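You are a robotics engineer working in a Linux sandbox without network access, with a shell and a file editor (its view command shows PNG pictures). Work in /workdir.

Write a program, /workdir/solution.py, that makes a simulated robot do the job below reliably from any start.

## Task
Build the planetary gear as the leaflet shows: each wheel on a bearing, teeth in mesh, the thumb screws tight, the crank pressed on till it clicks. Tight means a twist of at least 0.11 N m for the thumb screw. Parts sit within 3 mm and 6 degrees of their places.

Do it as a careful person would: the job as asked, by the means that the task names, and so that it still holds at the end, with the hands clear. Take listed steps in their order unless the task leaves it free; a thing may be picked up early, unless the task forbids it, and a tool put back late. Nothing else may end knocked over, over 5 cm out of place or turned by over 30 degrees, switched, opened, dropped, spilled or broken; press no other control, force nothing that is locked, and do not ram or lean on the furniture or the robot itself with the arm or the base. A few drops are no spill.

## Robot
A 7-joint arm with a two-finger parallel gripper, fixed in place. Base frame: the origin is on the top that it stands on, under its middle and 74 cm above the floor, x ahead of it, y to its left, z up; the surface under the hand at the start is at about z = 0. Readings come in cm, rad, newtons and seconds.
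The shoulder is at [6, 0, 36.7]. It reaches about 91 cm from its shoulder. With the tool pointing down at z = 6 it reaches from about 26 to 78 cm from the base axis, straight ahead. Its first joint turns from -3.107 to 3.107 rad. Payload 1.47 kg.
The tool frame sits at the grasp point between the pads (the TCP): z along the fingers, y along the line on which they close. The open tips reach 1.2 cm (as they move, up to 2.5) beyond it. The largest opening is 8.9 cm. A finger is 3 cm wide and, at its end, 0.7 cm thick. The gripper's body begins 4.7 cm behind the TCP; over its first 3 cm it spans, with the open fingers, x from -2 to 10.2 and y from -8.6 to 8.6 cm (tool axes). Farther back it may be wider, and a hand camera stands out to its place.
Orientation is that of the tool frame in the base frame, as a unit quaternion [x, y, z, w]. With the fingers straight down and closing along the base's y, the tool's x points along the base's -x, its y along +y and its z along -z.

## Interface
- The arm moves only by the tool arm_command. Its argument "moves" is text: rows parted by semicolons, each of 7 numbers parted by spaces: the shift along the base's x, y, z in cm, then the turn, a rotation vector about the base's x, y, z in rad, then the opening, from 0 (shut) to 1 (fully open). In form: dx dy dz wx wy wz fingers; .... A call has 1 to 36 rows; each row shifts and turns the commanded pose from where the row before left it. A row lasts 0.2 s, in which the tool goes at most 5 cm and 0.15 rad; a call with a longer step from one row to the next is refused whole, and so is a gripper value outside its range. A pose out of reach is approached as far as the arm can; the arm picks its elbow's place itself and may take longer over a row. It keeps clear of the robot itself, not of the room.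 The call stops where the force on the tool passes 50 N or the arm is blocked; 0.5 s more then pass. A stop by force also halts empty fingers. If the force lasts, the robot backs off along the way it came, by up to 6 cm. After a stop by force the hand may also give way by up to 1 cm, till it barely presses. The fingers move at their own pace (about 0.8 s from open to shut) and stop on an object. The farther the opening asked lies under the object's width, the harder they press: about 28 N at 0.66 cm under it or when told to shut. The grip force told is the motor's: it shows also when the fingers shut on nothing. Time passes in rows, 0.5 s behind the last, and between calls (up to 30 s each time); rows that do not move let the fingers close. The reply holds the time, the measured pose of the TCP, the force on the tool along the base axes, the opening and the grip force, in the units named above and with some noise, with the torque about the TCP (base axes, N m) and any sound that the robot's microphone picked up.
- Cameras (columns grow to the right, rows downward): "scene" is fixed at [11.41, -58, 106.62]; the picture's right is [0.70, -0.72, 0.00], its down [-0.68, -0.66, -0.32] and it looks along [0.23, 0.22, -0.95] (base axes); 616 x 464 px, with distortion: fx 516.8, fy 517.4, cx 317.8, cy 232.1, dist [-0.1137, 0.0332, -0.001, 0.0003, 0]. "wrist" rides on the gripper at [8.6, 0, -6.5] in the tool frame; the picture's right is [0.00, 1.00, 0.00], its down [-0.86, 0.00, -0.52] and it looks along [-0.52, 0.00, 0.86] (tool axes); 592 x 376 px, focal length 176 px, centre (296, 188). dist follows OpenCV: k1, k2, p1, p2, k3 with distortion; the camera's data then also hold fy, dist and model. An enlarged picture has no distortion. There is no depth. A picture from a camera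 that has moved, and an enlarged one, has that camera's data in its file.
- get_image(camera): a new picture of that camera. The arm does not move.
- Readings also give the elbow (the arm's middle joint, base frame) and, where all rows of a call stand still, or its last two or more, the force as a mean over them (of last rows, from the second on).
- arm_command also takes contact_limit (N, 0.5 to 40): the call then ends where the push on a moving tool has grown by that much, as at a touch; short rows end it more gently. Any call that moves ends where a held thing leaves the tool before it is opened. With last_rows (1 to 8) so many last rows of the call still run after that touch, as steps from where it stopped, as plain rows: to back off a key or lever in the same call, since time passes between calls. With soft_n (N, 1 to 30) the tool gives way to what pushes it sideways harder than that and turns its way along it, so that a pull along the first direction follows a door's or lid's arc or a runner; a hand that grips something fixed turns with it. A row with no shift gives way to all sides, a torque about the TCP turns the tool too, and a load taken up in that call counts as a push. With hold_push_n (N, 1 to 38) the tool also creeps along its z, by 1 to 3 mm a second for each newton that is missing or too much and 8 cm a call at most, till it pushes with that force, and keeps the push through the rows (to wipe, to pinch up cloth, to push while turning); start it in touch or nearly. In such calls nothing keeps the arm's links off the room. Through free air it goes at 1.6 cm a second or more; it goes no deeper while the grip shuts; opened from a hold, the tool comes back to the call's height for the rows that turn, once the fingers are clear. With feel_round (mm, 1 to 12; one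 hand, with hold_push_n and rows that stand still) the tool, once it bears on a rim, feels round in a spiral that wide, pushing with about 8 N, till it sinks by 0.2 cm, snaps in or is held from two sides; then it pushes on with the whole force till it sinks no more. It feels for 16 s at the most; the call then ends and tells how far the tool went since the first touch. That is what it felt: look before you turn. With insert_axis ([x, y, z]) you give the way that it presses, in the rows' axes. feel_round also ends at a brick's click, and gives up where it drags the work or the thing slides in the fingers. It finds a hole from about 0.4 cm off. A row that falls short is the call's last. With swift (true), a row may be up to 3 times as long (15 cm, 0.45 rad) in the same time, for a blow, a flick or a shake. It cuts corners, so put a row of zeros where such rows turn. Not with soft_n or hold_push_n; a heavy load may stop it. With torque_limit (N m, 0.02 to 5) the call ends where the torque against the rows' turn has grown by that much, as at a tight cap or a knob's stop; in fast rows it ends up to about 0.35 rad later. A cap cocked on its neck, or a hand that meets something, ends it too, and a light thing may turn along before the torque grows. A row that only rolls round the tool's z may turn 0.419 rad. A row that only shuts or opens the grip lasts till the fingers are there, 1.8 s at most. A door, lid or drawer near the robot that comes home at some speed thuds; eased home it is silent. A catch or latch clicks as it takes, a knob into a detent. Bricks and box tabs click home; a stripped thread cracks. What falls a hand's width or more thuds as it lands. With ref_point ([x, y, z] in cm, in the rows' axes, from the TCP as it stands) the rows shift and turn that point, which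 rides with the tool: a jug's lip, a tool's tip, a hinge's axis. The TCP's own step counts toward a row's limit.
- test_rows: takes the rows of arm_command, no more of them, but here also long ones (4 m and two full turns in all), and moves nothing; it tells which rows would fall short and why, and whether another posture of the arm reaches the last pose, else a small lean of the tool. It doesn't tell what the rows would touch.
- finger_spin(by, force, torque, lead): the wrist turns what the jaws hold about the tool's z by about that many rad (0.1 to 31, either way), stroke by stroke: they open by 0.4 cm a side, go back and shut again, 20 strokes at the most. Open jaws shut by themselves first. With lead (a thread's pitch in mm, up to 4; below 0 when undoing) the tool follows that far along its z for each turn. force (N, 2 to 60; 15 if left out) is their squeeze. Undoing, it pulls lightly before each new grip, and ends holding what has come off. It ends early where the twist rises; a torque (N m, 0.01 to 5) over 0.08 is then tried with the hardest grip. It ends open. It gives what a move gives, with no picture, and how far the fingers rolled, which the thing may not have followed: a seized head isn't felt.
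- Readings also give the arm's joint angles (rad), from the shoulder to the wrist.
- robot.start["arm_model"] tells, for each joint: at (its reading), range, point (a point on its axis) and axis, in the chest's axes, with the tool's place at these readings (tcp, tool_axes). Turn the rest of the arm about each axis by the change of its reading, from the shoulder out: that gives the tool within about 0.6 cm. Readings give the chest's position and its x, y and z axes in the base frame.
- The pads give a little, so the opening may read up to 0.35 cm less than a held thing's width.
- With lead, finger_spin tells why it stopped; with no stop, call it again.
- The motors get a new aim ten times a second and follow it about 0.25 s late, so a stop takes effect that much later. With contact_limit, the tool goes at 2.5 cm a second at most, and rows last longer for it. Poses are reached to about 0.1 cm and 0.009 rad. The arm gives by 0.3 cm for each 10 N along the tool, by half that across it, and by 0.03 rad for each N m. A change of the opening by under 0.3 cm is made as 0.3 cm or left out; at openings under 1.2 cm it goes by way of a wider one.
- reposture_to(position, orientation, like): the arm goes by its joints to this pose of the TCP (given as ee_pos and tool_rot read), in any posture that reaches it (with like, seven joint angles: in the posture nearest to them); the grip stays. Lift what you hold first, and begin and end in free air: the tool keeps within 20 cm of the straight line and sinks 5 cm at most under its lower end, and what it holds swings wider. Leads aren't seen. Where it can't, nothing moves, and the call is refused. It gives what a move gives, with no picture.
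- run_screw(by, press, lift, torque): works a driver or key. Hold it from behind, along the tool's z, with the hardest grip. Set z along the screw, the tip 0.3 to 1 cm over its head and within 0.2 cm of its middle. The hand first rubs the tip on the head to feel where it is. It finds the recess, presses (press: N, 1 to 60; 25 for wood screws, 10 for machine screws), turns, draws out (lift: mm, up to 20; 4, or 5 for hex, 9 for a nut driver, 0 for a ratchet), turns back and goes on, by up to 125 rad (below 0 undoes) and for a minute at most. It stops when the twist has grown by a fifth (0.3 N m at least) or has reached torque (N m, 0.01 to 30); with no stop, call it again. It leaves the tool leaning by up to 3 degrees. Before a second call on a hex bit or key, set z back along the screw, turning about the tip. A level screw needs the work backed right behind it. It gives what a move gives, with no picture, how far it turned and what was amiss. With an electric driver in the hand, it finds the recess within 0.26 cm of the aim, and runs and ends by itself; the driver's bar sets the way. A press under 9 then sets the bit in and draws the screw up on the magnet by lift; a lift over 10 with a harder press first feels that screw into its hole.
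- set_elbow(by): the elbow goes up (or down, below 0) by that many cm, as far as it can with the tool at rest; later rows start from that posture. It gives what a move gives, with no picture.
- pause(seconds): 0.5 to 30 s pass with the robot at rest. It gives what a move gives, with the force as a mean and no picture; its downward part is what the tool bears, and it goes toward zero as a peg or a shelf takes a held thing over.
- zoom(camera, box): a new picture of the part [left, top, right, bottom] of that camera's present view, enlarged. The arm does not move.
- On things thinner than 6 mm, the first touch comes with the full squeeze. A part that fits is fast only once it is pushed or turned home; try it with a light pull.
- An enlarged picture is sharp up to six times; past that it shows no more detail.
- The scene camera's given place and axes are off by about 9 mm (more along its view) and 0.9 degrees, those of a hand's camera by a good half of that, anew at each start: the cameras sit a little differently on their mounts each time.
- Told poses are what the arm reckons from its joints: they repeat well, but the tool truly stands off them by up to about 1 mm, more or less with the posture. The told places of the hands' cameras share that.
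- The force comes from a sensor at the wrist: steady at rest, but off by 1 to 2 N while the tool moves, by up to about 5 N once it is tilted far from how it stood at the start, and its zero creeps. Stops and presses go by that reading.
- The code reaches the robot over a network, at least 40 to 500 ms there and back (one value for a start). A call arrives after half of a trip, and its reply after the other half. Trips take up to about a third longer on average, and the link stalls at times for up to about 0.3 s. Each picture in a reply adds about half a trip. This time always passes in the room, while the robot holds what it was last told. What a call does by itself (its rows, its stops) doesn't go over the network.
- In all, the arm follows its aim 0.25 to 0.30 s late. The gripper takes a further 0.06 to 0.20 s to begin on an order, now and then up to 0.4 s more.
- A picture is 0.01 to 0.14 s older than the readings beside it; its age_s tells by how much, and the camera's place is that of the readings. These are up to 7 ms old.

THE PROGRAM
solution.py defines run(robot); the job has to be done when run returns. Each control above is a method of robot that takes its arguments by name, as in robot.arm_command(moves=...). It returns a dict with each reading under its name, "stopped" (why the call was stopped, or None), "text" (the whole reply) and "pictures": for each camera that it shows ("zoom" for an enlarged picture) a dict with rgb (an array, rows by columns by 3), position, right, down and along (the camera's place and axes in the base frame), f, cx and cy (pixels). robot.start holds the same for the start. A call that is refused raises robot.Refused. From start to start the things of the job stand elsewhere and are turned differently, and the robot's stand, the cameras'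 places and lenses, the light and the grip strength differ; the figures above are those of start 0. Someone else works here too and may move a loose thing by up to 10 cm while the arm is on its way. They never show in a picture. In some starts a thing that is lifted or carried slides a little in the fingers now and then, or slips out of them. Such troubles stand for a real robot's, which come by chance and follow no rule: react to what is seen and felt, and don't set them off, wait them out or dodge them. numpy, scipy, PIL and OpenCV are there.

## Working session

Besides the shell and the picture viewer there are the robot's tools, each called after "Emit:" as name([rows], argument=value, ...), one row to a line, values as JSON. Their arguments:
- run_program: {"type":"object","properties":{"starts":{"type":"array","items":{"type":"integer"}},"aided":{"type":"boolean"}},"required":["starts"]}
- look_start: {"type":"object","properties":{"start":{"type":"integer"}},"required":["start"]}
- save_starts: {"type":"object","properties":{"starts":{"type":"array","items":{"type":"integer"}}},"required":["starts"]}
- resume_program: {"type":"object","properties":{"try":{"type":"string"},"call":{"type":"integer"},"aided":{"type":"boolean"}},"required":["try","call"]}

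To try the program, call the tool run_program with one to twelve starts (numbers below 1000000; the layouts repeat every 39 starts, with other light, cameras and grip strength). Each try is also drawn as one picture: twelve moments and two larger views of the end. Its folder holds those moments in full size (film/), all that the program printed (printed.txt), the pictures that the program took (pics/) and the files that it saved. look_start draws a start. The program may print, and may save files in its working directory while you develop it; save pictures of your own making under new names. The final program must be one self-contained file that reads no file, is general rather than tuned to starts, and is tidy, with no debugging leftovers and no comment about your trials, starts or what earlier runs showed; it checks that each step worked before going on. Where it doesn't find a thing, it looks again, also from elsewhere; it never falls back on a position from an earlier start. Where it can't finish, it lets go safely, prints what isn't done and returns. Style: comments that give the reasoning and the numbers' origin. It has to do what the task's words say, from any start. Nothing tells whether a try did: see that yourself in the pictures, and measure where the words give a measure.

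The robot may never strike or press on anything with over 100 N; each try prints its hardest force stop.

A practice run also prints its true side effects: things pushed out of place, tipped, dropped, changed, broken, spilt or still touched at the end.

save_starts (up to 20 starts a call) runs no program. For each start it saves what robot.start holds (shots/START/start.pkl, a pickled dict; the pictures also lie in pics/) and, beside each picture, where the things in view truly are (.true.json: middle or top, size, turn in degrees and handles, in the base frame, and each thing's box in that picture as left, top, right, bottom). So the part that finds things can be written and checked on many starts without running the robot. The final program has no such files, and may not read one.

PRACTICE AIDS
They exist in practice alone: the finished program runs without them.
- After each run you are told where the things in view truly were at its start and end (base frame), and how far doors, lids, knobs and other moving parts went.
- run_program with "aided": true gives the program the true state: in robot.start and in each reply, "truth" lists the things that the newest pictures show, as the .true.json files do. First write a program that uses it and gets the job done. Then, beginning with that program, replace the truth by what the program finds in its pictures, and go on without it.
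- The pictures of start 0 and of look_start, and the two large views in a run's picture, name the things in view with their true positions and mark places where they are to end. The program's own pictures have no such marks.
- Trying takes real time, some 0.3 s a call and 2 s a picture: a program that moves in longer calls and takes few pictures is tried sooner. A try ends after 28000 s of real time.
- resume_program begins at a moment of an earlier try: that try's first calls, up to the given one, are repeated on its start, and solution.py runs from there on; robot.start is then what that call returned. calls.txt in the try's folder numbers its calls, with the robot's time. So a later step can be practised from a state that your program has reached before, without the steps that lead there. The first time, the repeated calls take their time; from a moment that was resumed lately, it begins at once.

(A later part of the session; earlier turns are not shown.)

```bash
cd /workdir; cat src/10_head.py src/20_kit.py src/30_arm.py
```

```text
"""Builds the planetary gear of the leaflet from its loose parts.

Lengths are in cm, angles in rad, forces in N. A pose is a 4 x 4 matrix in the base frame.
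The sizes of the kit and of the hand were measured in enlarged pictures; where things lie
is always taken from the pictures of the present run.
"""
import collections
import functools
import itertools

import cv2
import numpy as np
from scipy.optimize import least_squares, minimize
from scipy.spatial import ConvexHull
from scipy.spatial.transform import Rotation

X, Y, Z = np.eye(3)
PI = np.pi
inv = np.linalg.inv
norm = np.linalg.norm
rad = np.radians


class Trouble(Exception):
    """A step did not work; the message says what was seen or felt."""


class Lost(Trouble):
    """A part has been looked for everywhere in vain."""


def note(*items):
    pass


# ---------------------------------------------------------------- poses

def shift(*offset):
    T = np.eye(4)
    T[:3, 3] = np.ravel(offset)
    return T


def turn(vector):
    T = np.eye(4)
    T[:3, :3] = cv2.Rodrigues(np.asarray(vector, float))[0]
    return T


def twist(six):
    """A small move given as three shifts and a rotation vector."""
    return shift(six[:3]) @ turn(six[3:6])


def about(point, vector):
    return shift(point) @ turn(vector) @ shift(-np.asarray(point))


def apply(T, points):
    return np.asarray(points, float) @ T[:3, :3].T + T[:3, 3]


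def rotvec(T):
    return Rotation.from_matrix(T[:3, :3]).as_rotvec()


def first(items):
    return items[0]


def second(items):
    return items[1]


def unit(v):
    return v / max(norm(v), 1e-9)


def wrap(angle, period=2 * PI):
    return (angle + period / 2) % period - period / 2


def heading(v):
    return np.arctan2(v[1], v[0])


def polar(radius, angle, z=0.0):
    angle = np.asarray(angle, float)
    return np.stack([radius * np.cos(angle), radius * np.sin(angle), z + 0 * angle], -1)


def angles(n, period=2 * PI):
    return np.arange(n) * period / n


def slant(T):
    """Angle between the z axis of a pose and the vertical."""
    return np.arccos(np.clip(T[2, 2], -1, 1))


def swing(a, b):
    """Rotation vector of the shortest turn from direction a to direction b."""
    axis = np.cross(a, b)
    return unit(axis) * np.arctan2(norm(axis), np.dot(a, b))


DOWN = turn(PI * Y)  # the tool with its fingers straight down


# ---------------------------------------------------------------- the kit
# Kit frame: origin on the table under the centre pin, x along the mat towards the screw
# rack, y towards the single planet pin and the leaflets.

MAT = (-31.0, 31.0, -20.0, 13.0)       # x from, x to, y from, y to
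MAT_TOP = 0.8
TABLE_EDGE = -24.0
PLATE, PLATE_TOP = (-7.5, 7.5, -7.5, 7.5), 2.8
TRACK_RADII, TRACK_TOP = (5.8, 6.4), 3.0   # the white track that carries the ring gear
PIN_ANGLES = rad([90, 210, 330])
PINS = polar(3.6, PIN_ANGLES)          # pitch radii of sun and planet: 2 x 12 teeth x 3 mm / 2
PIN_TOP, PIN_HOLE = 6.64, 0.25
CENTRE_PIN_TOP = 6.1
COLLAR_TOP = 3.05                      # the bearings rest on a collar round each pin
BEARING_PEGS = [(x, -15.0) for x in (-27.5, -22.0, -16.5, -11.0)]
SPACER_PEGS = [(x, -6.0) for x in (15.0, 20.0, 25.0)]
RACK = (13.5, 26.5, -13.9, -12.1)
RACK_SOCKETS = [(x, -13.0) for x in (15.0, 20.0, 25.0)]
RACK_TOP, RACK_DEPTH = 1.94, 0.85
RACK_HOLE, RACK_BOSS = 0.27, 0.6      # radii of a socket
LABEL = (-29.9, -19.7, -19.5, -17.9)
# The plate under the robot, in the base frame: from and to along x, y and z.
STAND = ((-15, 15), (-13.5, 23), (0, 10.5))


def prism(outline, low, high):
    outline = np.asarray(outline, float)[:, :2]
    return np.vstack([np.c_[outline, np.full(len(outline), z)] for z in (low, high)])


def cylinder(radius, low, high, centre=(0, 0), sides=32):
    return prism(polar(radius, angles(sides))[:, :2] + np.asarray(centre)[:2], low, high)


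def turned(profile, centre=(0, 0)):
    """A convex body of revolution from its (radius, height) corners."""
    return np.vstack([polar(radius, angles(32), z) + (*centre, 0) for radius, z in profile])


def block(box, low, high):
    x0, x1, y0, y1 = box
    return prism([(x0, y0), (x1, y0), (x1, y1), (x0, y1)], low, high)


def edges_of(box, low, high):
    x0, x1, y0, y1 = box
    return [block(side, low, high) for side in ((x0, x1, y0, y0), (x0, x1, y1, y1), (x0, x0, y0, y1), (x1, x1, y0, y1))]


def inside(box, points, margin=0.0):
    x, y = points[..., 0], points[..., 1]
    return ((x > box[0] - margin) & (x < box[1] + margin)
            & (y > box[2] - margin) & (y < box[3] + margin))


def wheel():
    """A 12-tooth wheel with a tooth along x; the teeth end in roofs that guide them into mesh."""
    flank = [(1.4, 0.23), (1.7, 0.26), (1.9, 0.21), (2.1, 0.06)]
    tooth = np.vstack([prism(flank + [(r, -w) for r, w in flank], 0.25, 1.15),
                       block((1.4, 2.08, -0.03, 0.03), 0, 1.4)])
    return [cylinder(1.48, 0, 1.4)] + [apply(turn(a * Z), tooth) for a in angles(12)]


def spoke(length, half_width, low, high):
    return np.vstack([block((0, length, -half_width, half_width), low, high),
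                      cylinder(half_width, low, high, (length, 0))])


# Each part is a union of convex pieces, in a frame at the middle of its underside, z up.
SHAPES = {
    "bearing": [cylinder(1.1, 0, 0.7)],
    "planet": wheel(),
    "sun": wheel() + [cylinder(1.0, 1.4, 5.35), turned([(0.71, 5.35), (0.71, 6.36), (0.6, 6.6)])],
    "ring": [cylinder(6.56, 0, 1.6, sides=72)],
    "spacer": [turned([(0.61, 0), (0.655, 0.04), (0.655, 2.17), (0.61, 2.21)])],
    "carrier": [cylinder(1.83, 0.03, 0.77)] + [apply(turn(a * Z), spoke(3.6, 1.03, 0.03, 0.77))
                                               for a in angles(3)],
    "screw": [cylinder(0.22, 0, 1.25), cylinder(0.6, 1.25, 1.5), cylinder(0.95, 1.5, 2.52)],
    "crank": [turned([(1.17, 0), (1.3, 0.14), (1.3, 1.13), (1.17, 1.27)]),
              np.vstack([block((0, 4.95, -0.69, 0.69), 0.14, 1.13), block((0, 4.95, -0.55, 0.55), 0, 1.27)]),
              turned([(0.74, 0), (0.88, 0.14), (0.88, 1.13), (0.74, 1.27)], (4.95, 0))],
}
# The crank's knob is black, so it is no part of the green outline.
KNOB = [cylinder(0.47, 1.27, 1.55, (4.95, 0)),
        turned([(0.47, 1.55), (0.76, 1.95), (0.76, 3.84), (0.58, 4.12)], (4.95, 0))]
RING_WALL = (5.1, 6.55)                    # from the tips of its teeth to its outside
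SOLIDS = dict(SHAPES, crank=SHAPES["crank"] + KNOB, ring=[
    prism([polar(r, a + s * PI / 36) for r in RING_WALL for s in (-1, 1)], 0, 1.6) for a in angles(36)])
SOLIDS["base"] = ([block(PLATE, MAT_TOP, PLATE_TOP), cylinder(0.42, PLATE_TOP, CENTRE_PIN_TOP)]
                  + [cylinder(0.42, PLATE_TOP, PIN_TOP, pin) for pin in PINS]
                  + [apply(turn(a * Z), block((*TRACK_RADII, -0.6, 0.6), PLATE_TOP, TRACK_TOP)) for a in angles(36)])
PLANET_BORE, PLANET_POCKET = 0.73, 1.1     # radii of the hole in its top and in its underside
SEAL = (0.605, 0.914)                      # radii of the dark ring on a bearing's face
# Hue of the coloured parts in degrees, and how far it may be off.
HUES = {"planet": (44, 11), "sun": (356, 14), "ring": (221, 25), "spacer": (40, 15),
        "carrier": (20, 11), "crank": (130, 30)}


# ---------------------------------------------------------------- the hand and the arm

FULL_OPENING = 8.88
PAD_HALF, PAD_CORNER = 1.5, 0.1
# The hand camera as it is meant to sit: place in the tool frame; right, down and along.
CAMERA = shift(8.63, 0, -6.44) @ turn(-0.5439 * Y) @ turn(PI / 2 * Z)


def tip_reach(opening):
    """How far the finger tips lie beyond the TCP: they swing on links of 6.3 cm."""
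    return 2.5 - 6.3 + np.sqrt(6.3 ** 2 - (opening / 2 - 0.6) ** 2)


def box_points(x, y, z, spacing):
    axes = [np.linspace(a, b, int(abs(b - a) / spacing) + 2) for a, b in (x, y, z)]
    grid = np.stack(np.meshgrid(*axes, indexing="ij"), -1)
    shell = np.ones(grid.shape[:3], bool)
    shell[1:-1, 1:-1, 1:-1] = False
    return grid[shell]


@functools.lru_cache(maxsize=None)
def finger_pieces(opening):
    """Points on the pad, its backing and its link, for both fingers, in the tool frame."""
    y, tip = opening / 2, tip_reach(opening)
    pad = box_points((-PAD_HALF, PAD_HALF), (y, y + 0.75), (tip - 3.9, tip), 0.4)
    centre = np.c_[np.sign(pad[:, 0]) * (PAD_HALF - PAD_CORNER), pad[:, 1],
                   np.full(len(pad), tip - PAD_CORNER)]
    corner = (abs(pad[:, 0]) > PAD_HALF - PAD_CORNER) & (pad[:, 2] > tip - PAD_CORNER)
    out = (pad - centre)[corner]
    pad[corner] = centre[corner] + out * np.minimum(1, PAD_CORNER / norm(out, axis=1))[:, None]
    backing = box_points((-0.95, 0.95), (y + 0.75, y + 1.4), (tip - 4.9, tip - 1.05), 0.5)
    elbow = [np.interp(opening, (0, 4.4, FULL_OPENING), v) for v in ((5, 7, 8.4), (-3.7, -4.9, -6.9))]
    link = np.vstack([np.linspace((x, y + 1.5, tip - 4.1), (x, *elbow), 10) for x in (-0.8, 0, 0.8)])
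    return [piece * [1, side, 1] for side in (1, -1) for piece in (pad, backing, link)]


@functools.lru_cache(maxsize=None)
def hand_points(opening):
    """Points on the fingers, and on the rest of the hand, in the tool frame."""
    body = np.vstack([box_points((-2.3, 2.3), (-5.1, 5.1), (-8, -4.6), 1.5),
                      box_points((-3.8, 3.8), (-5.1, 5.1), (-25, -9), 2.5),
                      box_points((6.7, 10.3), (-1.6, 1.6), (-9.2, -5.2), 1.5),
                      box_points((-5.9, -3.5), (-2.2, 2.2), (-12, -7.7), 1.5)])
    return np.vstack(finger_pieces(opening)), body


class Kinematics:
    """The arm's joints, from robot.start["arm_model"]."""

    def __init__(self, start):
        model = start["arm_model"]
        self.at = np.array(model["at"])
        self.range = np.array(model["range"])
        self.points = np.array(model["point"]) + start["chest position"]
        self.axes = np.array([unit(np.array(a, float)) for a in model["axis"]])
        self.tool = told_pose(start)
        self.shoulder = self.points[0]
        self.hand_length = abs((self.tool[:3, 3] - self.points[5]) @ self.tool[:3, 2])

    def forward(self, q):
        """The tool's pose, and a point and the axis of each joint."""
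        R, t = np.eye(3), np.zeros(3)
        points, axes = np.empty((7, 3)), np.empty((7, 3))
        for i in range(7):
            points[i], axes[i] = R @ self.points[i] + t, R @ self.axes[i]
            R = R @ cv2.Rodrigues(self.axes[i] * (q[i] - self.at[i]))[0]
            t = points[i] - R @ self.points[i]
        T = shift(t)
        T[:3, :3] = R
        return T @ self.tool, points, axes

    def inverse(self, T):
        """Joint angles with the elbow straight up and some room to every limit, or None."""
        wrist = T[:3, 3] - self.hand_length * T[:3, 2] - self.shoulder
        if norm(wrist) > 72.5:   # upper arm, forearm and wrist offset in line
            return None
        q = np.array([heading(wrist), 0.6, 0, 1.8, 0, 0.8, 0])
        D = inv(self.forward(q)[0]) @ T
        q[6] = np.arctan2(D[1, 0] - D[0, 1], D[0, 0] + D[1, 1])
        free = [0, 1, 3, 4, 5, 6]
        for _ in range(40):
            now, points, axes = self.forward(q)
            spin = cv2.Rodrigues(T[:3, :3] @ now[:3, :3].T)[0].ravel()
            error = np.r_[T[:3, 3] - now[:3, 3], 25 * spin]
            if norm(error) < 0.03:
                q[[4, 6]] = wrap(q[[4, 6]])
                spare = np.minimum(q - self.range[:, 0], self.range[:, 1] - q).min()
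                # Under 0.5 rad at the elbow the arm is all but stretched and cannot correct.
                return q if spare > 0.06 and q[3] > 0.5 else None
            J = np.r_[np.cross(axes, now[:3, 3] - points).T, 25 * axes.T][:, free]
            step = J.T @ np.linalg.solve(J @ J.T + np.eye(6), error)
            q[free] += step * min(1, 0.4 / abs(step).max())
        return None

    def link_points(self, q):
        """Points on the underside of the forearm and the wrist, which are 5.5 cm in radius."""
        _, p, _ = self.forward(q)
        spine = np.vstack([np.linspace(p[3], p[4], 8), np.linspace(p[5], p[6], 3)])
        around = np.vstack([polar(5.5, angles(8), -2), [[0, 0, -5.5]]])
        return (spine[:, None] + around).reshape(-1, 3)


def told_pose(reply):
    T = shift(reply["ee_pos"])
    T[:3, :3] = Rotation.from_quat(reply["tool_rot"]).as_matrix()
    return T


LET_SLIP = "left the tool"   # in the robot's words for a stop


class Arm:
    """The robot's controls, in poses and widths."""

    def __init__(self, robot):
        self.robot = robot
        self.reply = robot.start
        self.kin = Kinematics(robot.start)
        self.asked = FULL_OPENING
        self.bias = np.zeros(6)       # what the camera's told place adds to the tool's
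        self.mount = np.zeros(6)      # how the camera truly sits on its told place
        self.gains = np.ones(3)       # white balance of the hand camera
        self.clicks = 0               # how many the microphone has picked up

    @property
    def pose(self):
        T = told_pose(self.reply)
        return shift(self.bias[:3]) @ about(T[:3, 3], self.bias[3:]) @ T

    @property
    def position(self):
        return self.pose[:3, 3]

    @property
    def joints(self):
        return np.array(self.reply["joint angles"])

    @property
    def opening(self):
        return self.reply["opening"]

    @property
    def force(self):
        return np.array(self.reply["contact_force"])

    def rows(self, steps, **options):
        """Runs steps of (shift, rotation vector); returns why the arm stopped, or None."""
        fingers = float(np.clip(self.asked / FULL_OPENING, 0, 1))
        for at in range(0, len(steps), 36):
            text = ";".join(" ".join(f"{v:.4f}" for v in (*step, fingers))
                            for step in steps[at:at + 36])
            self.reply = self.robot.arm_command(moves=text, **options)
            self.clicks += "click" in self.reply["text"].lower()
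            if self.reply["stopped"]:
                return self.reply["stopped"]
        return None

    def follow(self, poses, stride=4.5, **options):
        """Goes through the poses, `stride` cm and 0.14 rad a row at most."""
        steps, last = [], self.pose
        for T in poses:
            move, spin = T[:3, 3] - last[:3, 3], rotvec(T @ inv(last))
            count = int(max(norm(move) / stride, norm(spin) / 0.14)) + 1
            steps += [np.r_[move, spin] / count] * count
            last = T
        return self.rows(steps, **options)

    def move(self, T, stride=3.0):
        stopped = self.follow([T], stride)
        if stopped and LET_SLIP in stopped and self.asked > 0:   # open fingers left what they pressed on
            stopped = self.follow([T], stride)
        if stopped:
            raise Trouble(f"a move was stopped: {stopped}")

    def settle(self, T):
        """Goes to T and takes out what is left of the error; the joints stick within 0.6 mm."""
        for _ in range(3):
            self.move(T)
            if norm(T[:3, 3] - self.position) < 0.07 and norm(rotvec(T @ inv(self.pose))) < 0.008:
                break

    def probe(self, T, limit, stride=0.4):
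        """Goes to T slowly, till the push grows by `limit`; tells whether it touched."""
        return bool(self.follow([T], stride, contact_limit=limit))

    def lift(self, by, stride=1.5):
        self.move(shift(0, 0, by) @ self.pose, stride)

    def grip(self, width):
        if width != self.asked:
            self.asked = width
            self.rows([np.zeros(6)])

    def rest(self):
        self.rows([np.zeros(6)] * 2)

    def spin(self, **options):
        """Turns what the jaws hold, stroke by stroke; they end a little open."""
        self.reply = self.robot.finger_spin(**options)
        self.asked = self.opening
        return self.reply["text"]

    def reposture(self, T, q):
        """Goes to T by the joints, in the posture nearest to q; tells whether there was a way."""
        told = about(T[:3, 3], -self.bias[3:]) @ T
        try:
            self.reply = self.robot.reposture_to(
                position=(told[:3, 3] - self.bias[:3]).tolist(),
                orientation=Rotation.from_matrix(told[:3, :3]).as_quat().tolist(), like=q.tolist())
        except self.robot.Refused:
            return False
        return True

    def camera(self, T=None):
        """A view without a picture: what the hand camera would see with the tool at T."""
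        lens = dict(self.robot.start["pictures"]["wrist"])
        told = (self.pose if T is None else T) @ CAMERA
        lens.update(right=told[:3, 0], down=told[:3, 1], along=told[:3, 2], position=told[:3, 3])
        return View(lens, self.mount)

    def fingers_in(self, view):
        return silhouette(view, self.pose, finger_pieces(round(self.opening, 1)))

    def zoom(self, box):
        picture = self.robot.zoom(camera="wrist", box=[int(round(v)) for v in box])["pictures"]["zoom"]
        return View(picture, self.mount, self.gains)

    def look(self, points):
        """An enlarged picture that holds the points; six times is the most that is sharp."""
        wide = self.camera()
        pixels = wide.project(points)
        low, high = pixels.min(0), pixels.max(0)
        size = wide.size * np.clip(((high - low + 4) / wide.size).max(), 1 / 6, 1)
        middle = np.clip((low + high) / 2, size / 2, wide.size - size / 2)
        return self.zoom(np.r_[middle - size / 2, middle + size / 2])
```

```bash
cd /workdir; cat src/40_view.py src/45_findkit.py src/46_survey.py
```

```text
# ---------------------------------------------------------------- pictures

class View:
    """A picture with its camera. Pixel coordinates count from the picture's corner."""

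    def __init__(self, picture, mount=np.zeros(6), gains=np.ones(3)):
        self.picture, self.gains = picture, gains
        self.told = shift(picture["position"])
        self.told[:3, :3] = np.stack([picture[k] for k in ("right", "down", "along")], 1)
        self.size = np.array(picture["rgb"].shape[1::-1], float)
        self.focal = np.array([picture["f"], picture.get("fy", picture["f"])])
        self.centre = np.array([picture["cx"], picture["cy"]])
        self.correct(mount)

    def correct(self, mount):
        self.camera = self.told @ twist(mount)
        self.eye = self.camera[:3, 3]

    def project(self, points):
        p = (np.asarray(points, float) - self.eye) @ self.camera[:3, :3]
        xy = p[..., :2] / np.maximum(p[..., 2:], 1e-3)
        if "dist" in self.picture:
            k1, k2 = self.picture["dist"][:2]
            r2 = np.minimum((xy ** 2).sum(-1, keepdims=True), 1.0)
            xy = xy * (1 + k1 * r2 + k2 * r2 ** 2)
        return self.centre + self.focal * xy

    def ray(self, pixel):
        return unit(self.camera[:3, :3] @ np.r_[(pixel - self.centre) / self.focal, 1])

    def holds(self, pixels, margin=2):
        return ((pixels > margin) & (pixels < self.size - margin)).all(-1)

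    def scale(self, point):
        """Pixels to the cm at a point."""
        return self.focal[0] / ((point - self.eye) @ self.camera[:3, 2])

    def rgb(self):
        balanced = (self.picture["rgb"] * self.gains).astype(np.float32)
        return cv2.GaussianBlur(balanced, (0, 0), 0.6)

    def light(self):
        return log_light(self.rgb)

    def from_above(self, image, frame, box, z, cell):
        """The image laid on the plane z of a frame (rows along y), and where it is known."""
        pixels = self.project(apply(frame, plane_grid(box, z, cell)))
        return sample(image, pixels), self.holds(pixels)


def plane_grid(box, z, cell):
    x, y = np.meshgrid(np.arange(box[0], box[1], cell), np.arange(box[2], box[3], cell))
    return np.stack([x, y, np.full(x.shape, z)], -1)


def sample(image, pixels):
    at = np.clip(pixels - 0.5, -1e4, 1e4).astype(np.float32)
    return cv2.remap(image, at[..., 0], at[..., 1], cv2.INTER_LINEAR, borderMode=cv2.BORDER_REPLICATE)


def log_light(rgb):
    """Brightness on a scale on which contrasts do not depend on the exposure."""
    return np.log(rgb.mean(-1) + 12).astype(np.float32)


def colourfulness(rgb, kind):
    """Saturation where the hue is that of the part, falling to zero for other hues."""
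    r, g, b = np.moveaxis(rgb, -1, 0)
    u, v = r - (g + b) / 2, (g - b) * 0.866
    hue, spread = HUES[kind]
    off = abs(wrap(np.arctan2(v, u) - rad(hue))) / rad(spread)
    return (np.hypot(u, v) / (rgb.max(-1) + 10) * np.clip(3 - 2 * off, 0, 1)).astype(np.float32)


def find_edges(image, pixels, normals, reach, sign):
    """Along each normal, the place and height of the strongest step within `reach` pixels.

    sign is 1 where the image rises along the normal, -1 where it falls, 0 for either."""
    along = np.arange(-reach - 1.5, reach + 1.6, 0.5)
    profile = sample(image, pixels[:, None] + along[None, :, None] * normals[:, None])
    steps, along = profile[:, 4:] - profile[:, :-4], along[2:-2]
    sign = np.broadcast_to(sign, len(pixels))[:, None]
    steps = np.where(sign == 0, abs(steps), steps * sign)
    best = np.argmax(steps[:, 1:-1] * np.exp(-0.5 * (along[1:-1] / reach) ** 2), 1) + 1
    before, peak, after = (steps[np.arange(len(best)), best + k] for k in (-1, 0, 1))
    between = np.clip(0.5 * (before - after) / np.minimum(before - 2 * peak + after, -1e-6), -1, 1)
    return pixels + (along[best] + 0.5 * between)[:, None] * normals, peak


def rim(view, T, radius, z, sign, centre=(0, 0), count=48):
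    """A circle in the frame T: its points, their outward normals in the picture, and the sign."""
    points = polar(radius, angles(count), z) + (*centre[:2], 0)
    pixels = view.project(apply(T, points))
    tangents = np.roll(pixels, -1, 0) - np.roll(pixels, 1, 0)
    normals = tangents[:, ::-1] * [1, -1] / norm(tangents, axis=1, keepdims=True)
    normals *= np.sign((normals * (pixels - pixels.mean(0))).sum())
    return points, normals, np.full(count, sign)


def joined(curves):
    return [np.concatenate(column) for column in zip(*curves)]


def silhouette(view, T, pieces, zoom=1.0):
    mask = np.zeros((view.size[::-1] * zoom).astype(int), np.uint8)
    for piece in pieces:
        hull = cv2.convexHull(((view.project(apply(T, piece)) * zoom - 0.5) * 16).astype(np.int32))
        cv2.fillConvexPoly(mask, hull, 1, shift=4)
    return mask


def outline(view, T, pieces, sign, whole=None, spacing=4):
    """Like rim, for the outline of a union of convex pieces, which may be part of a whole."""
    points, normals = [], []
    for piece in pieces:
        pixels = view.project(apply(T, piece))
        order = cv2.convexHull(pixels.astype(np.float32), returnPoints=False).ravel()
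        a, b = order, np.roll(order, -1)
        sides = pixels[b] - pixels[a]
        lengths = np.maximum(norm(sides, axis=1), 1e-6)
        ends = np.cumsum(lengths)
        at = np.arange(spacing / 2, min(ends[-1], 4000), spacing)
        side = np.searchsorted(ends, at)
        share = (1 - (ends[side] - at) / lengths[side])[:, None]
        points.append(piece[a[side]] * (1 - share) + piece[b[side]] * share)
        normals.append((sides[:, ::-1] * [1, -1] / lengths[:, None])[side])
    points, normals = np.vstack(points), np.vstack(normals)
    beyond = view.project(apply(T, points)) + 2.5 * normals
    bare = sample(silhouette(view, T, whole or pieces), beyond[None])[0] == 0
    return points[bare], normals[bare], np.full(bare.sum(), sign)


def fit_edges(cues, place, x, spread, reaches):
    """Moves a model till its curves lie on the edges in the pictures.

    place(x) gives the model's pose. A cue is a view, an image of it, curves(view, pose) and the
    least step in that image that counts as an edge. x is held to its first value with the
    standard deviations `spread`. Returns x and the share of the curves' points that ended
    on an edge; `reaches` are the distances in pixels within which each round looks for one."""
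    x0, misses = np.array(x, float), np.ones(1)
    for reach in reaches:
        T, found, total = place(x), [], 0
        for view, image, curves, least_step in cues:
            points, normals, signs = curves(view, T)
            pixels = view.project(apply(T, points))
            seen = view.holds(pixels)
            if not seen.any():
                continue
            edges, steps = find_edges(image, pixels[seen], normals[seen], reach, signs[seen])
            clear = steps > least_step
            found.append((view, points[seen][clear], edges[clear], normals[seen][clear]))
            total += seen.sum()
        if sum(len(f[1]) for f in found) < 12:
            return x, 0.0

        def distances(x):
            T = place(x)
            return np.concatenate([((v.project(apply(T, p)) - e) * n).sum(1) for v, p, e, n in found])

        def residuals(x):
            # Cauchy weights; neighbouring points err alike, so the prior counts threefold.
            d, soft = distances(x), max(0.7, reach / 3)
            return np.r_[np.sign(d) * soft * np.sqrt(np.log1p((d / soft) ** 2)), 3 * (x - x0) / spread]

        x = least_squares(residuals, x, x_scale=spread, max_nfev=8).x
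        misses = abs(distances(x))
    place(x)
    return x, (misses < 0.75 * reaches[-1]).sum() / total


# ---------------------------------------------------------------- finding the kit

def rough_kit_frames(view):
    """Likely poses of the kit, best first: a dark mat with a lighter plate and a white track."""
    cell, world, window = 0.5, (-110, 110, -110, 110), (-36, 36, -36, 36)
    layers = []
    for z, blur in ((MAT_TOP, 8), (TRACK_TOP, 2)):
        light, known = view.from_above(view.light, np.eye(4), world, z, cell)
        layers.append(np.clip(light - cv2.GaussianBlur(light, (0, 0), blur), -0.15, 0.15) * known)
    radius = norm(plane_grid((-8, 8.1, -8, 8.1), 0, cell), axis=-1)
    track = (abs(radius - np.mean(TRACK_RADII)) < 0.35).astype(np.float32)
    beside = (abs(abs(radius - np.mean(TRACK_RADII)) - 0.9) < 0.3).astype(np.float32)
    round_score = cv2.filter2D(layers[1], -1, track / track.sum() - beside / beside.sum())
    round_score[abs(norm(plane_grid(world, 0, cell), axis=-1) - 48) > 22] = -1   # out of the arm's reach
    grid, frames = plane_grid(window, 0, cell), []
    for yaw in angles(120):
        at = apply(turn(-yaw * Z), grid)
        dark = inside(MAT, at) & ~inside(MAT, at, -2.0)
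        bright = inside(MAT, at, 2.0) & ~inside(MAT, at)
        marks = inside(RACK, at) | inside(LABEL, at)
        kernel = bright / bright.sum() - dark / dark.sum() + 0.4 * marks / marks.sum()
        score = cv2.filter2D(layers[0], -1, kernel.astype(np.float32)) + round_score
        row, column = np.unravel_index(score.argmax(), score.shape)
        frames.append((score[row, column], world[0] + column * cell, world[2] + row * cell, yaw))
    best = []
    for score, x, y, yaw in sorted(frames, reverse=True):
        if all(np.hypot(x - b[1], y - b[2]) > 5 or abs(wrap(yaw - b[3])) > 0.3 for b in best):
            best.append((score, x, y, yaw))
    return [(score, shift(x, y, 0) @ turn(yaw * Z)) for score, x, y, yaw in best[:3]]


def track_curves(view, T):
    return joined([rim(view, T, radius, TRACK_TOP, sign, count=72)
                   for radius, sign in zip(TRACK_RADII, (1, -1))])


def pin_curves(view, T):
    return joined([rim(view, T, PIN_HOLE, PIN_TOP, 1, pin, 36) for pin in PINS])


def socket_curves(view, T):
    """The mouth of a socket of the rack, with T at its bottom."""
    return joined([rim(view, T, RACK_HOLE, RACK_DEPTH, 1, count=36), rim(view, T, RACK_BOSS, RACK_DEPTH, 0, count=36)])


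def grey_cues(views, *curve_sets):
    return [(view, view.light, curves, 0.03) for view in views for curves in curve_sets]


def level(frame, x):
    """The frame moved by x, y, z and a turn about the vertical."""
    return frame @ shift(x[:3]) @ turn(x[3] * Z)


def fit_camera(views, kit):
    """The camera's seat, the kit's pose and the share of edges that agree with them."""
    spread = np.r_[0.5, 0.5, 0.8, 0.015, 0.015, 0.015, 1, 1, 0.1, 0.1]

    def place(x):
        for view in views:
            view.correct(x[:6])
        return level(kit, x[6:])

    def brightness_of_holes(yaw):
        holes = apply(place(x) @ turn(yaw * Z), (PINS[:, None] + polar(0.15, angles(8), PIN_TOP)))
        return sum(sample(view.light, view.project(holes)).mean() for view in views)

    x, _ = fit_edges(grey_cues(views, track_curves), place, np.zeros(10), spread, (24, 16, 10, 6, 3))
    kit = kit @ shift(x[6:9]) @ turn(min(np.arange(-0.2, 0.2, 0.01), key=brightness_of_holes) * Z)
    x[6:] = 0
    x, share = fit_edges(grey_cues(views, track_curves, pin_curves), place, x, spread, (4, 3, 2, 2))
    return x[:6], place(x), share


# ---------------------------------------------------------------- finding the loose parts

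class Thing:
    """Something loose: a part whose pose has been measured, or as yet only a patch in the survey."""

    def __init__(self, kind, pose, solid=None, merit=1.0):
        self.kind, self.pose, self.merit = kind, pose, merit
        self.measured = solid is None
        self.solid = SOLIDS[kind] if solid is None else solid

    @property
    def points(self):
        return apply(self.pose, np.vstack(self.solid))

    def distance(self, point):
        """How far a point lies outside the thing as seen from above; negative within it."""
        hull = cv2.convexHull(self.points[:, :2].astype(np.float32))
        return -cv2.pointPolygonTest(hull, (float(point[0]), float(point[1])), True)

    @property
    def middle(self):
        points = self.points
        return (points.min(0) + points.max(0)) / 2


# One enlarged picture of a tile resolves 0.7 mm, a third of the pitch of a screw's knurl.
TILES = [(x, x + 16, y, y + 22) for y, xs in ((-25, (-37, -21, -5, 11, 27)), (-3, (27, 11, -5, -21, -37)))
         for x in xs]
# The table beyond those, where a dropped part may roll to.
OUTER_TILES = [(x, x + 16, y, y + 22) for x in (-53, 43) for y in (-25, -3)]
# Area of a part seen from above in cm2, and the greatest height that it may reach.
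PATCHES = {"planet": (9.5, 3.2), "spacer": (1.8, 3.1), "sun": (13, 7.6), "ring": (42, 3.2),
           "carrier": (22, 2.2), "crank": (10, 3.6)}


def disc(radius):
    return cv2.getStructuringElement(cv2.MORPH_ELLIPSE, (2 * int(radius) + 1,) * 2)


def saturation(rgb):
    return 1 - (rgb.min(-1) + 10) / (rgb.max(-1) + 10)


class Survey:
    """Maps of the table, in the kit frame, of the parts' colours and of fine grey detail."""

    BOX, CELL, LEVEL = (-53, 59, -25, 19), 1 / 16, 1.6

    def __init__(self, kit):
        self.kit = kit
        self.grid = plane_grid(self.BOX, self.LEVEL, self.CELL)
        self.maps = {name: np.zeros(self.grid.shape[:2], np.float32)
                     for name in (*PATCHES, "stripes", "seal")}

    def furniture(self, view):
        """Where the picture shows the mat's own fittings and edges, or the robot's stand."""
        pieces = edges_of(MAT, 0, MAT_TOP) + [block(LABEL, MAT_TOP, MAT_TOP), block(RACK, MAT_TOP, 1.15),
                                              block((-50, 55, -35, TABLE_EDGE), 0, 0)]
        pieces += [cylinder(RACK_BOSS, MAT_TOP, RACK_TOP, at) for at in RACK_SOCKETS]
        pieces += [cylinder(0.3, MAT_TOP, 2.0, at) for at in SPACER_PEGS]
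        mask = silhouette(view, self.kit, pieces)
        stand = box_points(*STAND, 3)
        stand = stand[(stand - view.eye) @ view.camera[:3, 2] > 3]
        return mask | silhouette(view, np.eye(4), [stand]) if len(stand) > 2 else mask

    def add(self, tile, view, base, built):
        """Enters a tile, leaving out the base plate's edges and pins and the parts built on it."""
        box = np.array(tile) + [-2, 2, -2, 2]
        flat = functools.partial(view.from_above, frame=self.kit, box=box, z=self.LEVEL, cell=self.CELL)
        gear = silhouette(view, base, edges_of(PLATE, MAT_TOP, PLATE_TOP) + SOLIDS["base"][1:])
        parts = np.zeros_like(gear)
        for part in built:
            parts |= silhouette(view, base @ part.pose, part.solid)
        loose, free = (cv2.dilate(flat(mask)[0], disc(0.3 / self.CELL)) == 0
                       for mask in (parts, parts | gear | self.furniture(view) | (saturation(view.rgb) > 0.3)))
        light, known = flat(view.light)
        layers = {kind: flat(colourfulness(view.rgb, kind))[0] for kind in PATCHES}
        layers["stripes"] = knurl(light, 1 / self.CELL, (known & free).astype(np.float32))
        layers["seal"] = seal(light, 1 / self.CELL)
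        margin = int(2 / self.CELL)
        column, row = ((np.array(tile[::2]) - self.BOX[::2]) / self.CELL).astype(int)
        for name, layer in layers.items():
            layer = (layer * (known & loose))[margin:-margin, margin:-margin]
            self.maps[name][row:row + layer.shape[0], column:column + layer.shape[1]] = layer

    def patch(self, kind, outline, height, merit):
        middle = outline.mean(0) * [1, 1, 0]
        if middle[0] > MAT[1] + 4.5 or middle[1] > MAT[3] + 3:
            # The sheets behind the mat and the row of spares beside it have like colours.
            merit, height = 0.2 * min(merit, 1), min(height, 3.0)
        elif kind == "crank":   # its black knob may stick out to either side
            outline = (outline[:, None] + polar(2.8, angles(8))).reshape(-1, 3)
        return Thing(kind, self.kit @ shift(middle), [prism(outline - middle, 0, height)], merit)

    def things(self):
        found = []
        for kind, (area, height) in PATCHES.items():
            mask = cv2.morphologyEx((self.maps[kind] > 0.33).astype(np.uint8), cv2.MORPH_CLOSE, disc(2))
            count, labels, stats, _ = cv2.connectedComponentsWithStats(mask)
            for label in range(1, count):
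                share = stats[label, cv2.CC_STAT_AREA] * self.CELL ** 2 / area
                if (share > 0.3 or share * area > 3) and (kind != "spacer" or share < 2.7):
                    points = self.grid[labels == label].astype(np.float32)
                    hull = points[cv2.convexHull(points[:, :2].copy(), returnPoints=False).ravel()]
                    found.append(self.patch(kind, hull, height, min(share, 1 / share)))
        taken = np.zeros(self.grid.shape[:2], bool)
        for kind, name, least in (("bearing", "seal", 0.57), ("screw", "stripes", 0.021)):
            score = self.maps[name]
            peaks = np.argwhere((score == cv2.dilate(score, np.ones((15, 15)))) & (score > least))
            for row, column in sorted(peaks, key=lambda at: -score[tuple(at)])[:12]:
                if not taken[row, column]:
                    at = self.grid[row, column]
                    taken |= norm(self.grid - at, axis=-1) < 1.8
                    found.append(self.patch(kind, at + polar(1.25, angles(12)), 2.8, score[row, column] / least))
        return found


def knurl(light, scale, free=1.0):
    """How densely light and dark lines lie side by side; a lone edge gives little."""
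    lines = cv2.GaussianBlur(light, (0, 0), 0.03 * scale) - cv2.GaussianBlur(light, (0, 0), 0.1 * scale)
    return cv2.GaussianBlur(np.minimum(abs(lines), 0.06) * free, (0, 0), 0.45 * scale)


def seal(light, scale):
    """Likeness to the face of a bearing: a dark seal between two steel rings."""
    radius = norm(plane_grid((-1.1, 1.11, -1.1, 1.11), 0, 1 / scale), axis=-1)
    dark = (radius > SEAL[0]) & (radius < SEAL[1])
    steel = (radius > 0.4) & (radius < 1.08) & ~dark
    area = (dark | steel).astype(np.float32)
    pattern = (steel / steel.sum() - dark / dark.sum()).astype(np.float32)
    mean, square = (cv2.filter2D(image, -1, area / area.sum()) for image in (light, light ** 2))
    return cv2.filter2D(light, -1, pattern) / (2 * np.sqrt(np.maximum(square - mean ** 2, 0)) + 0.05)
```

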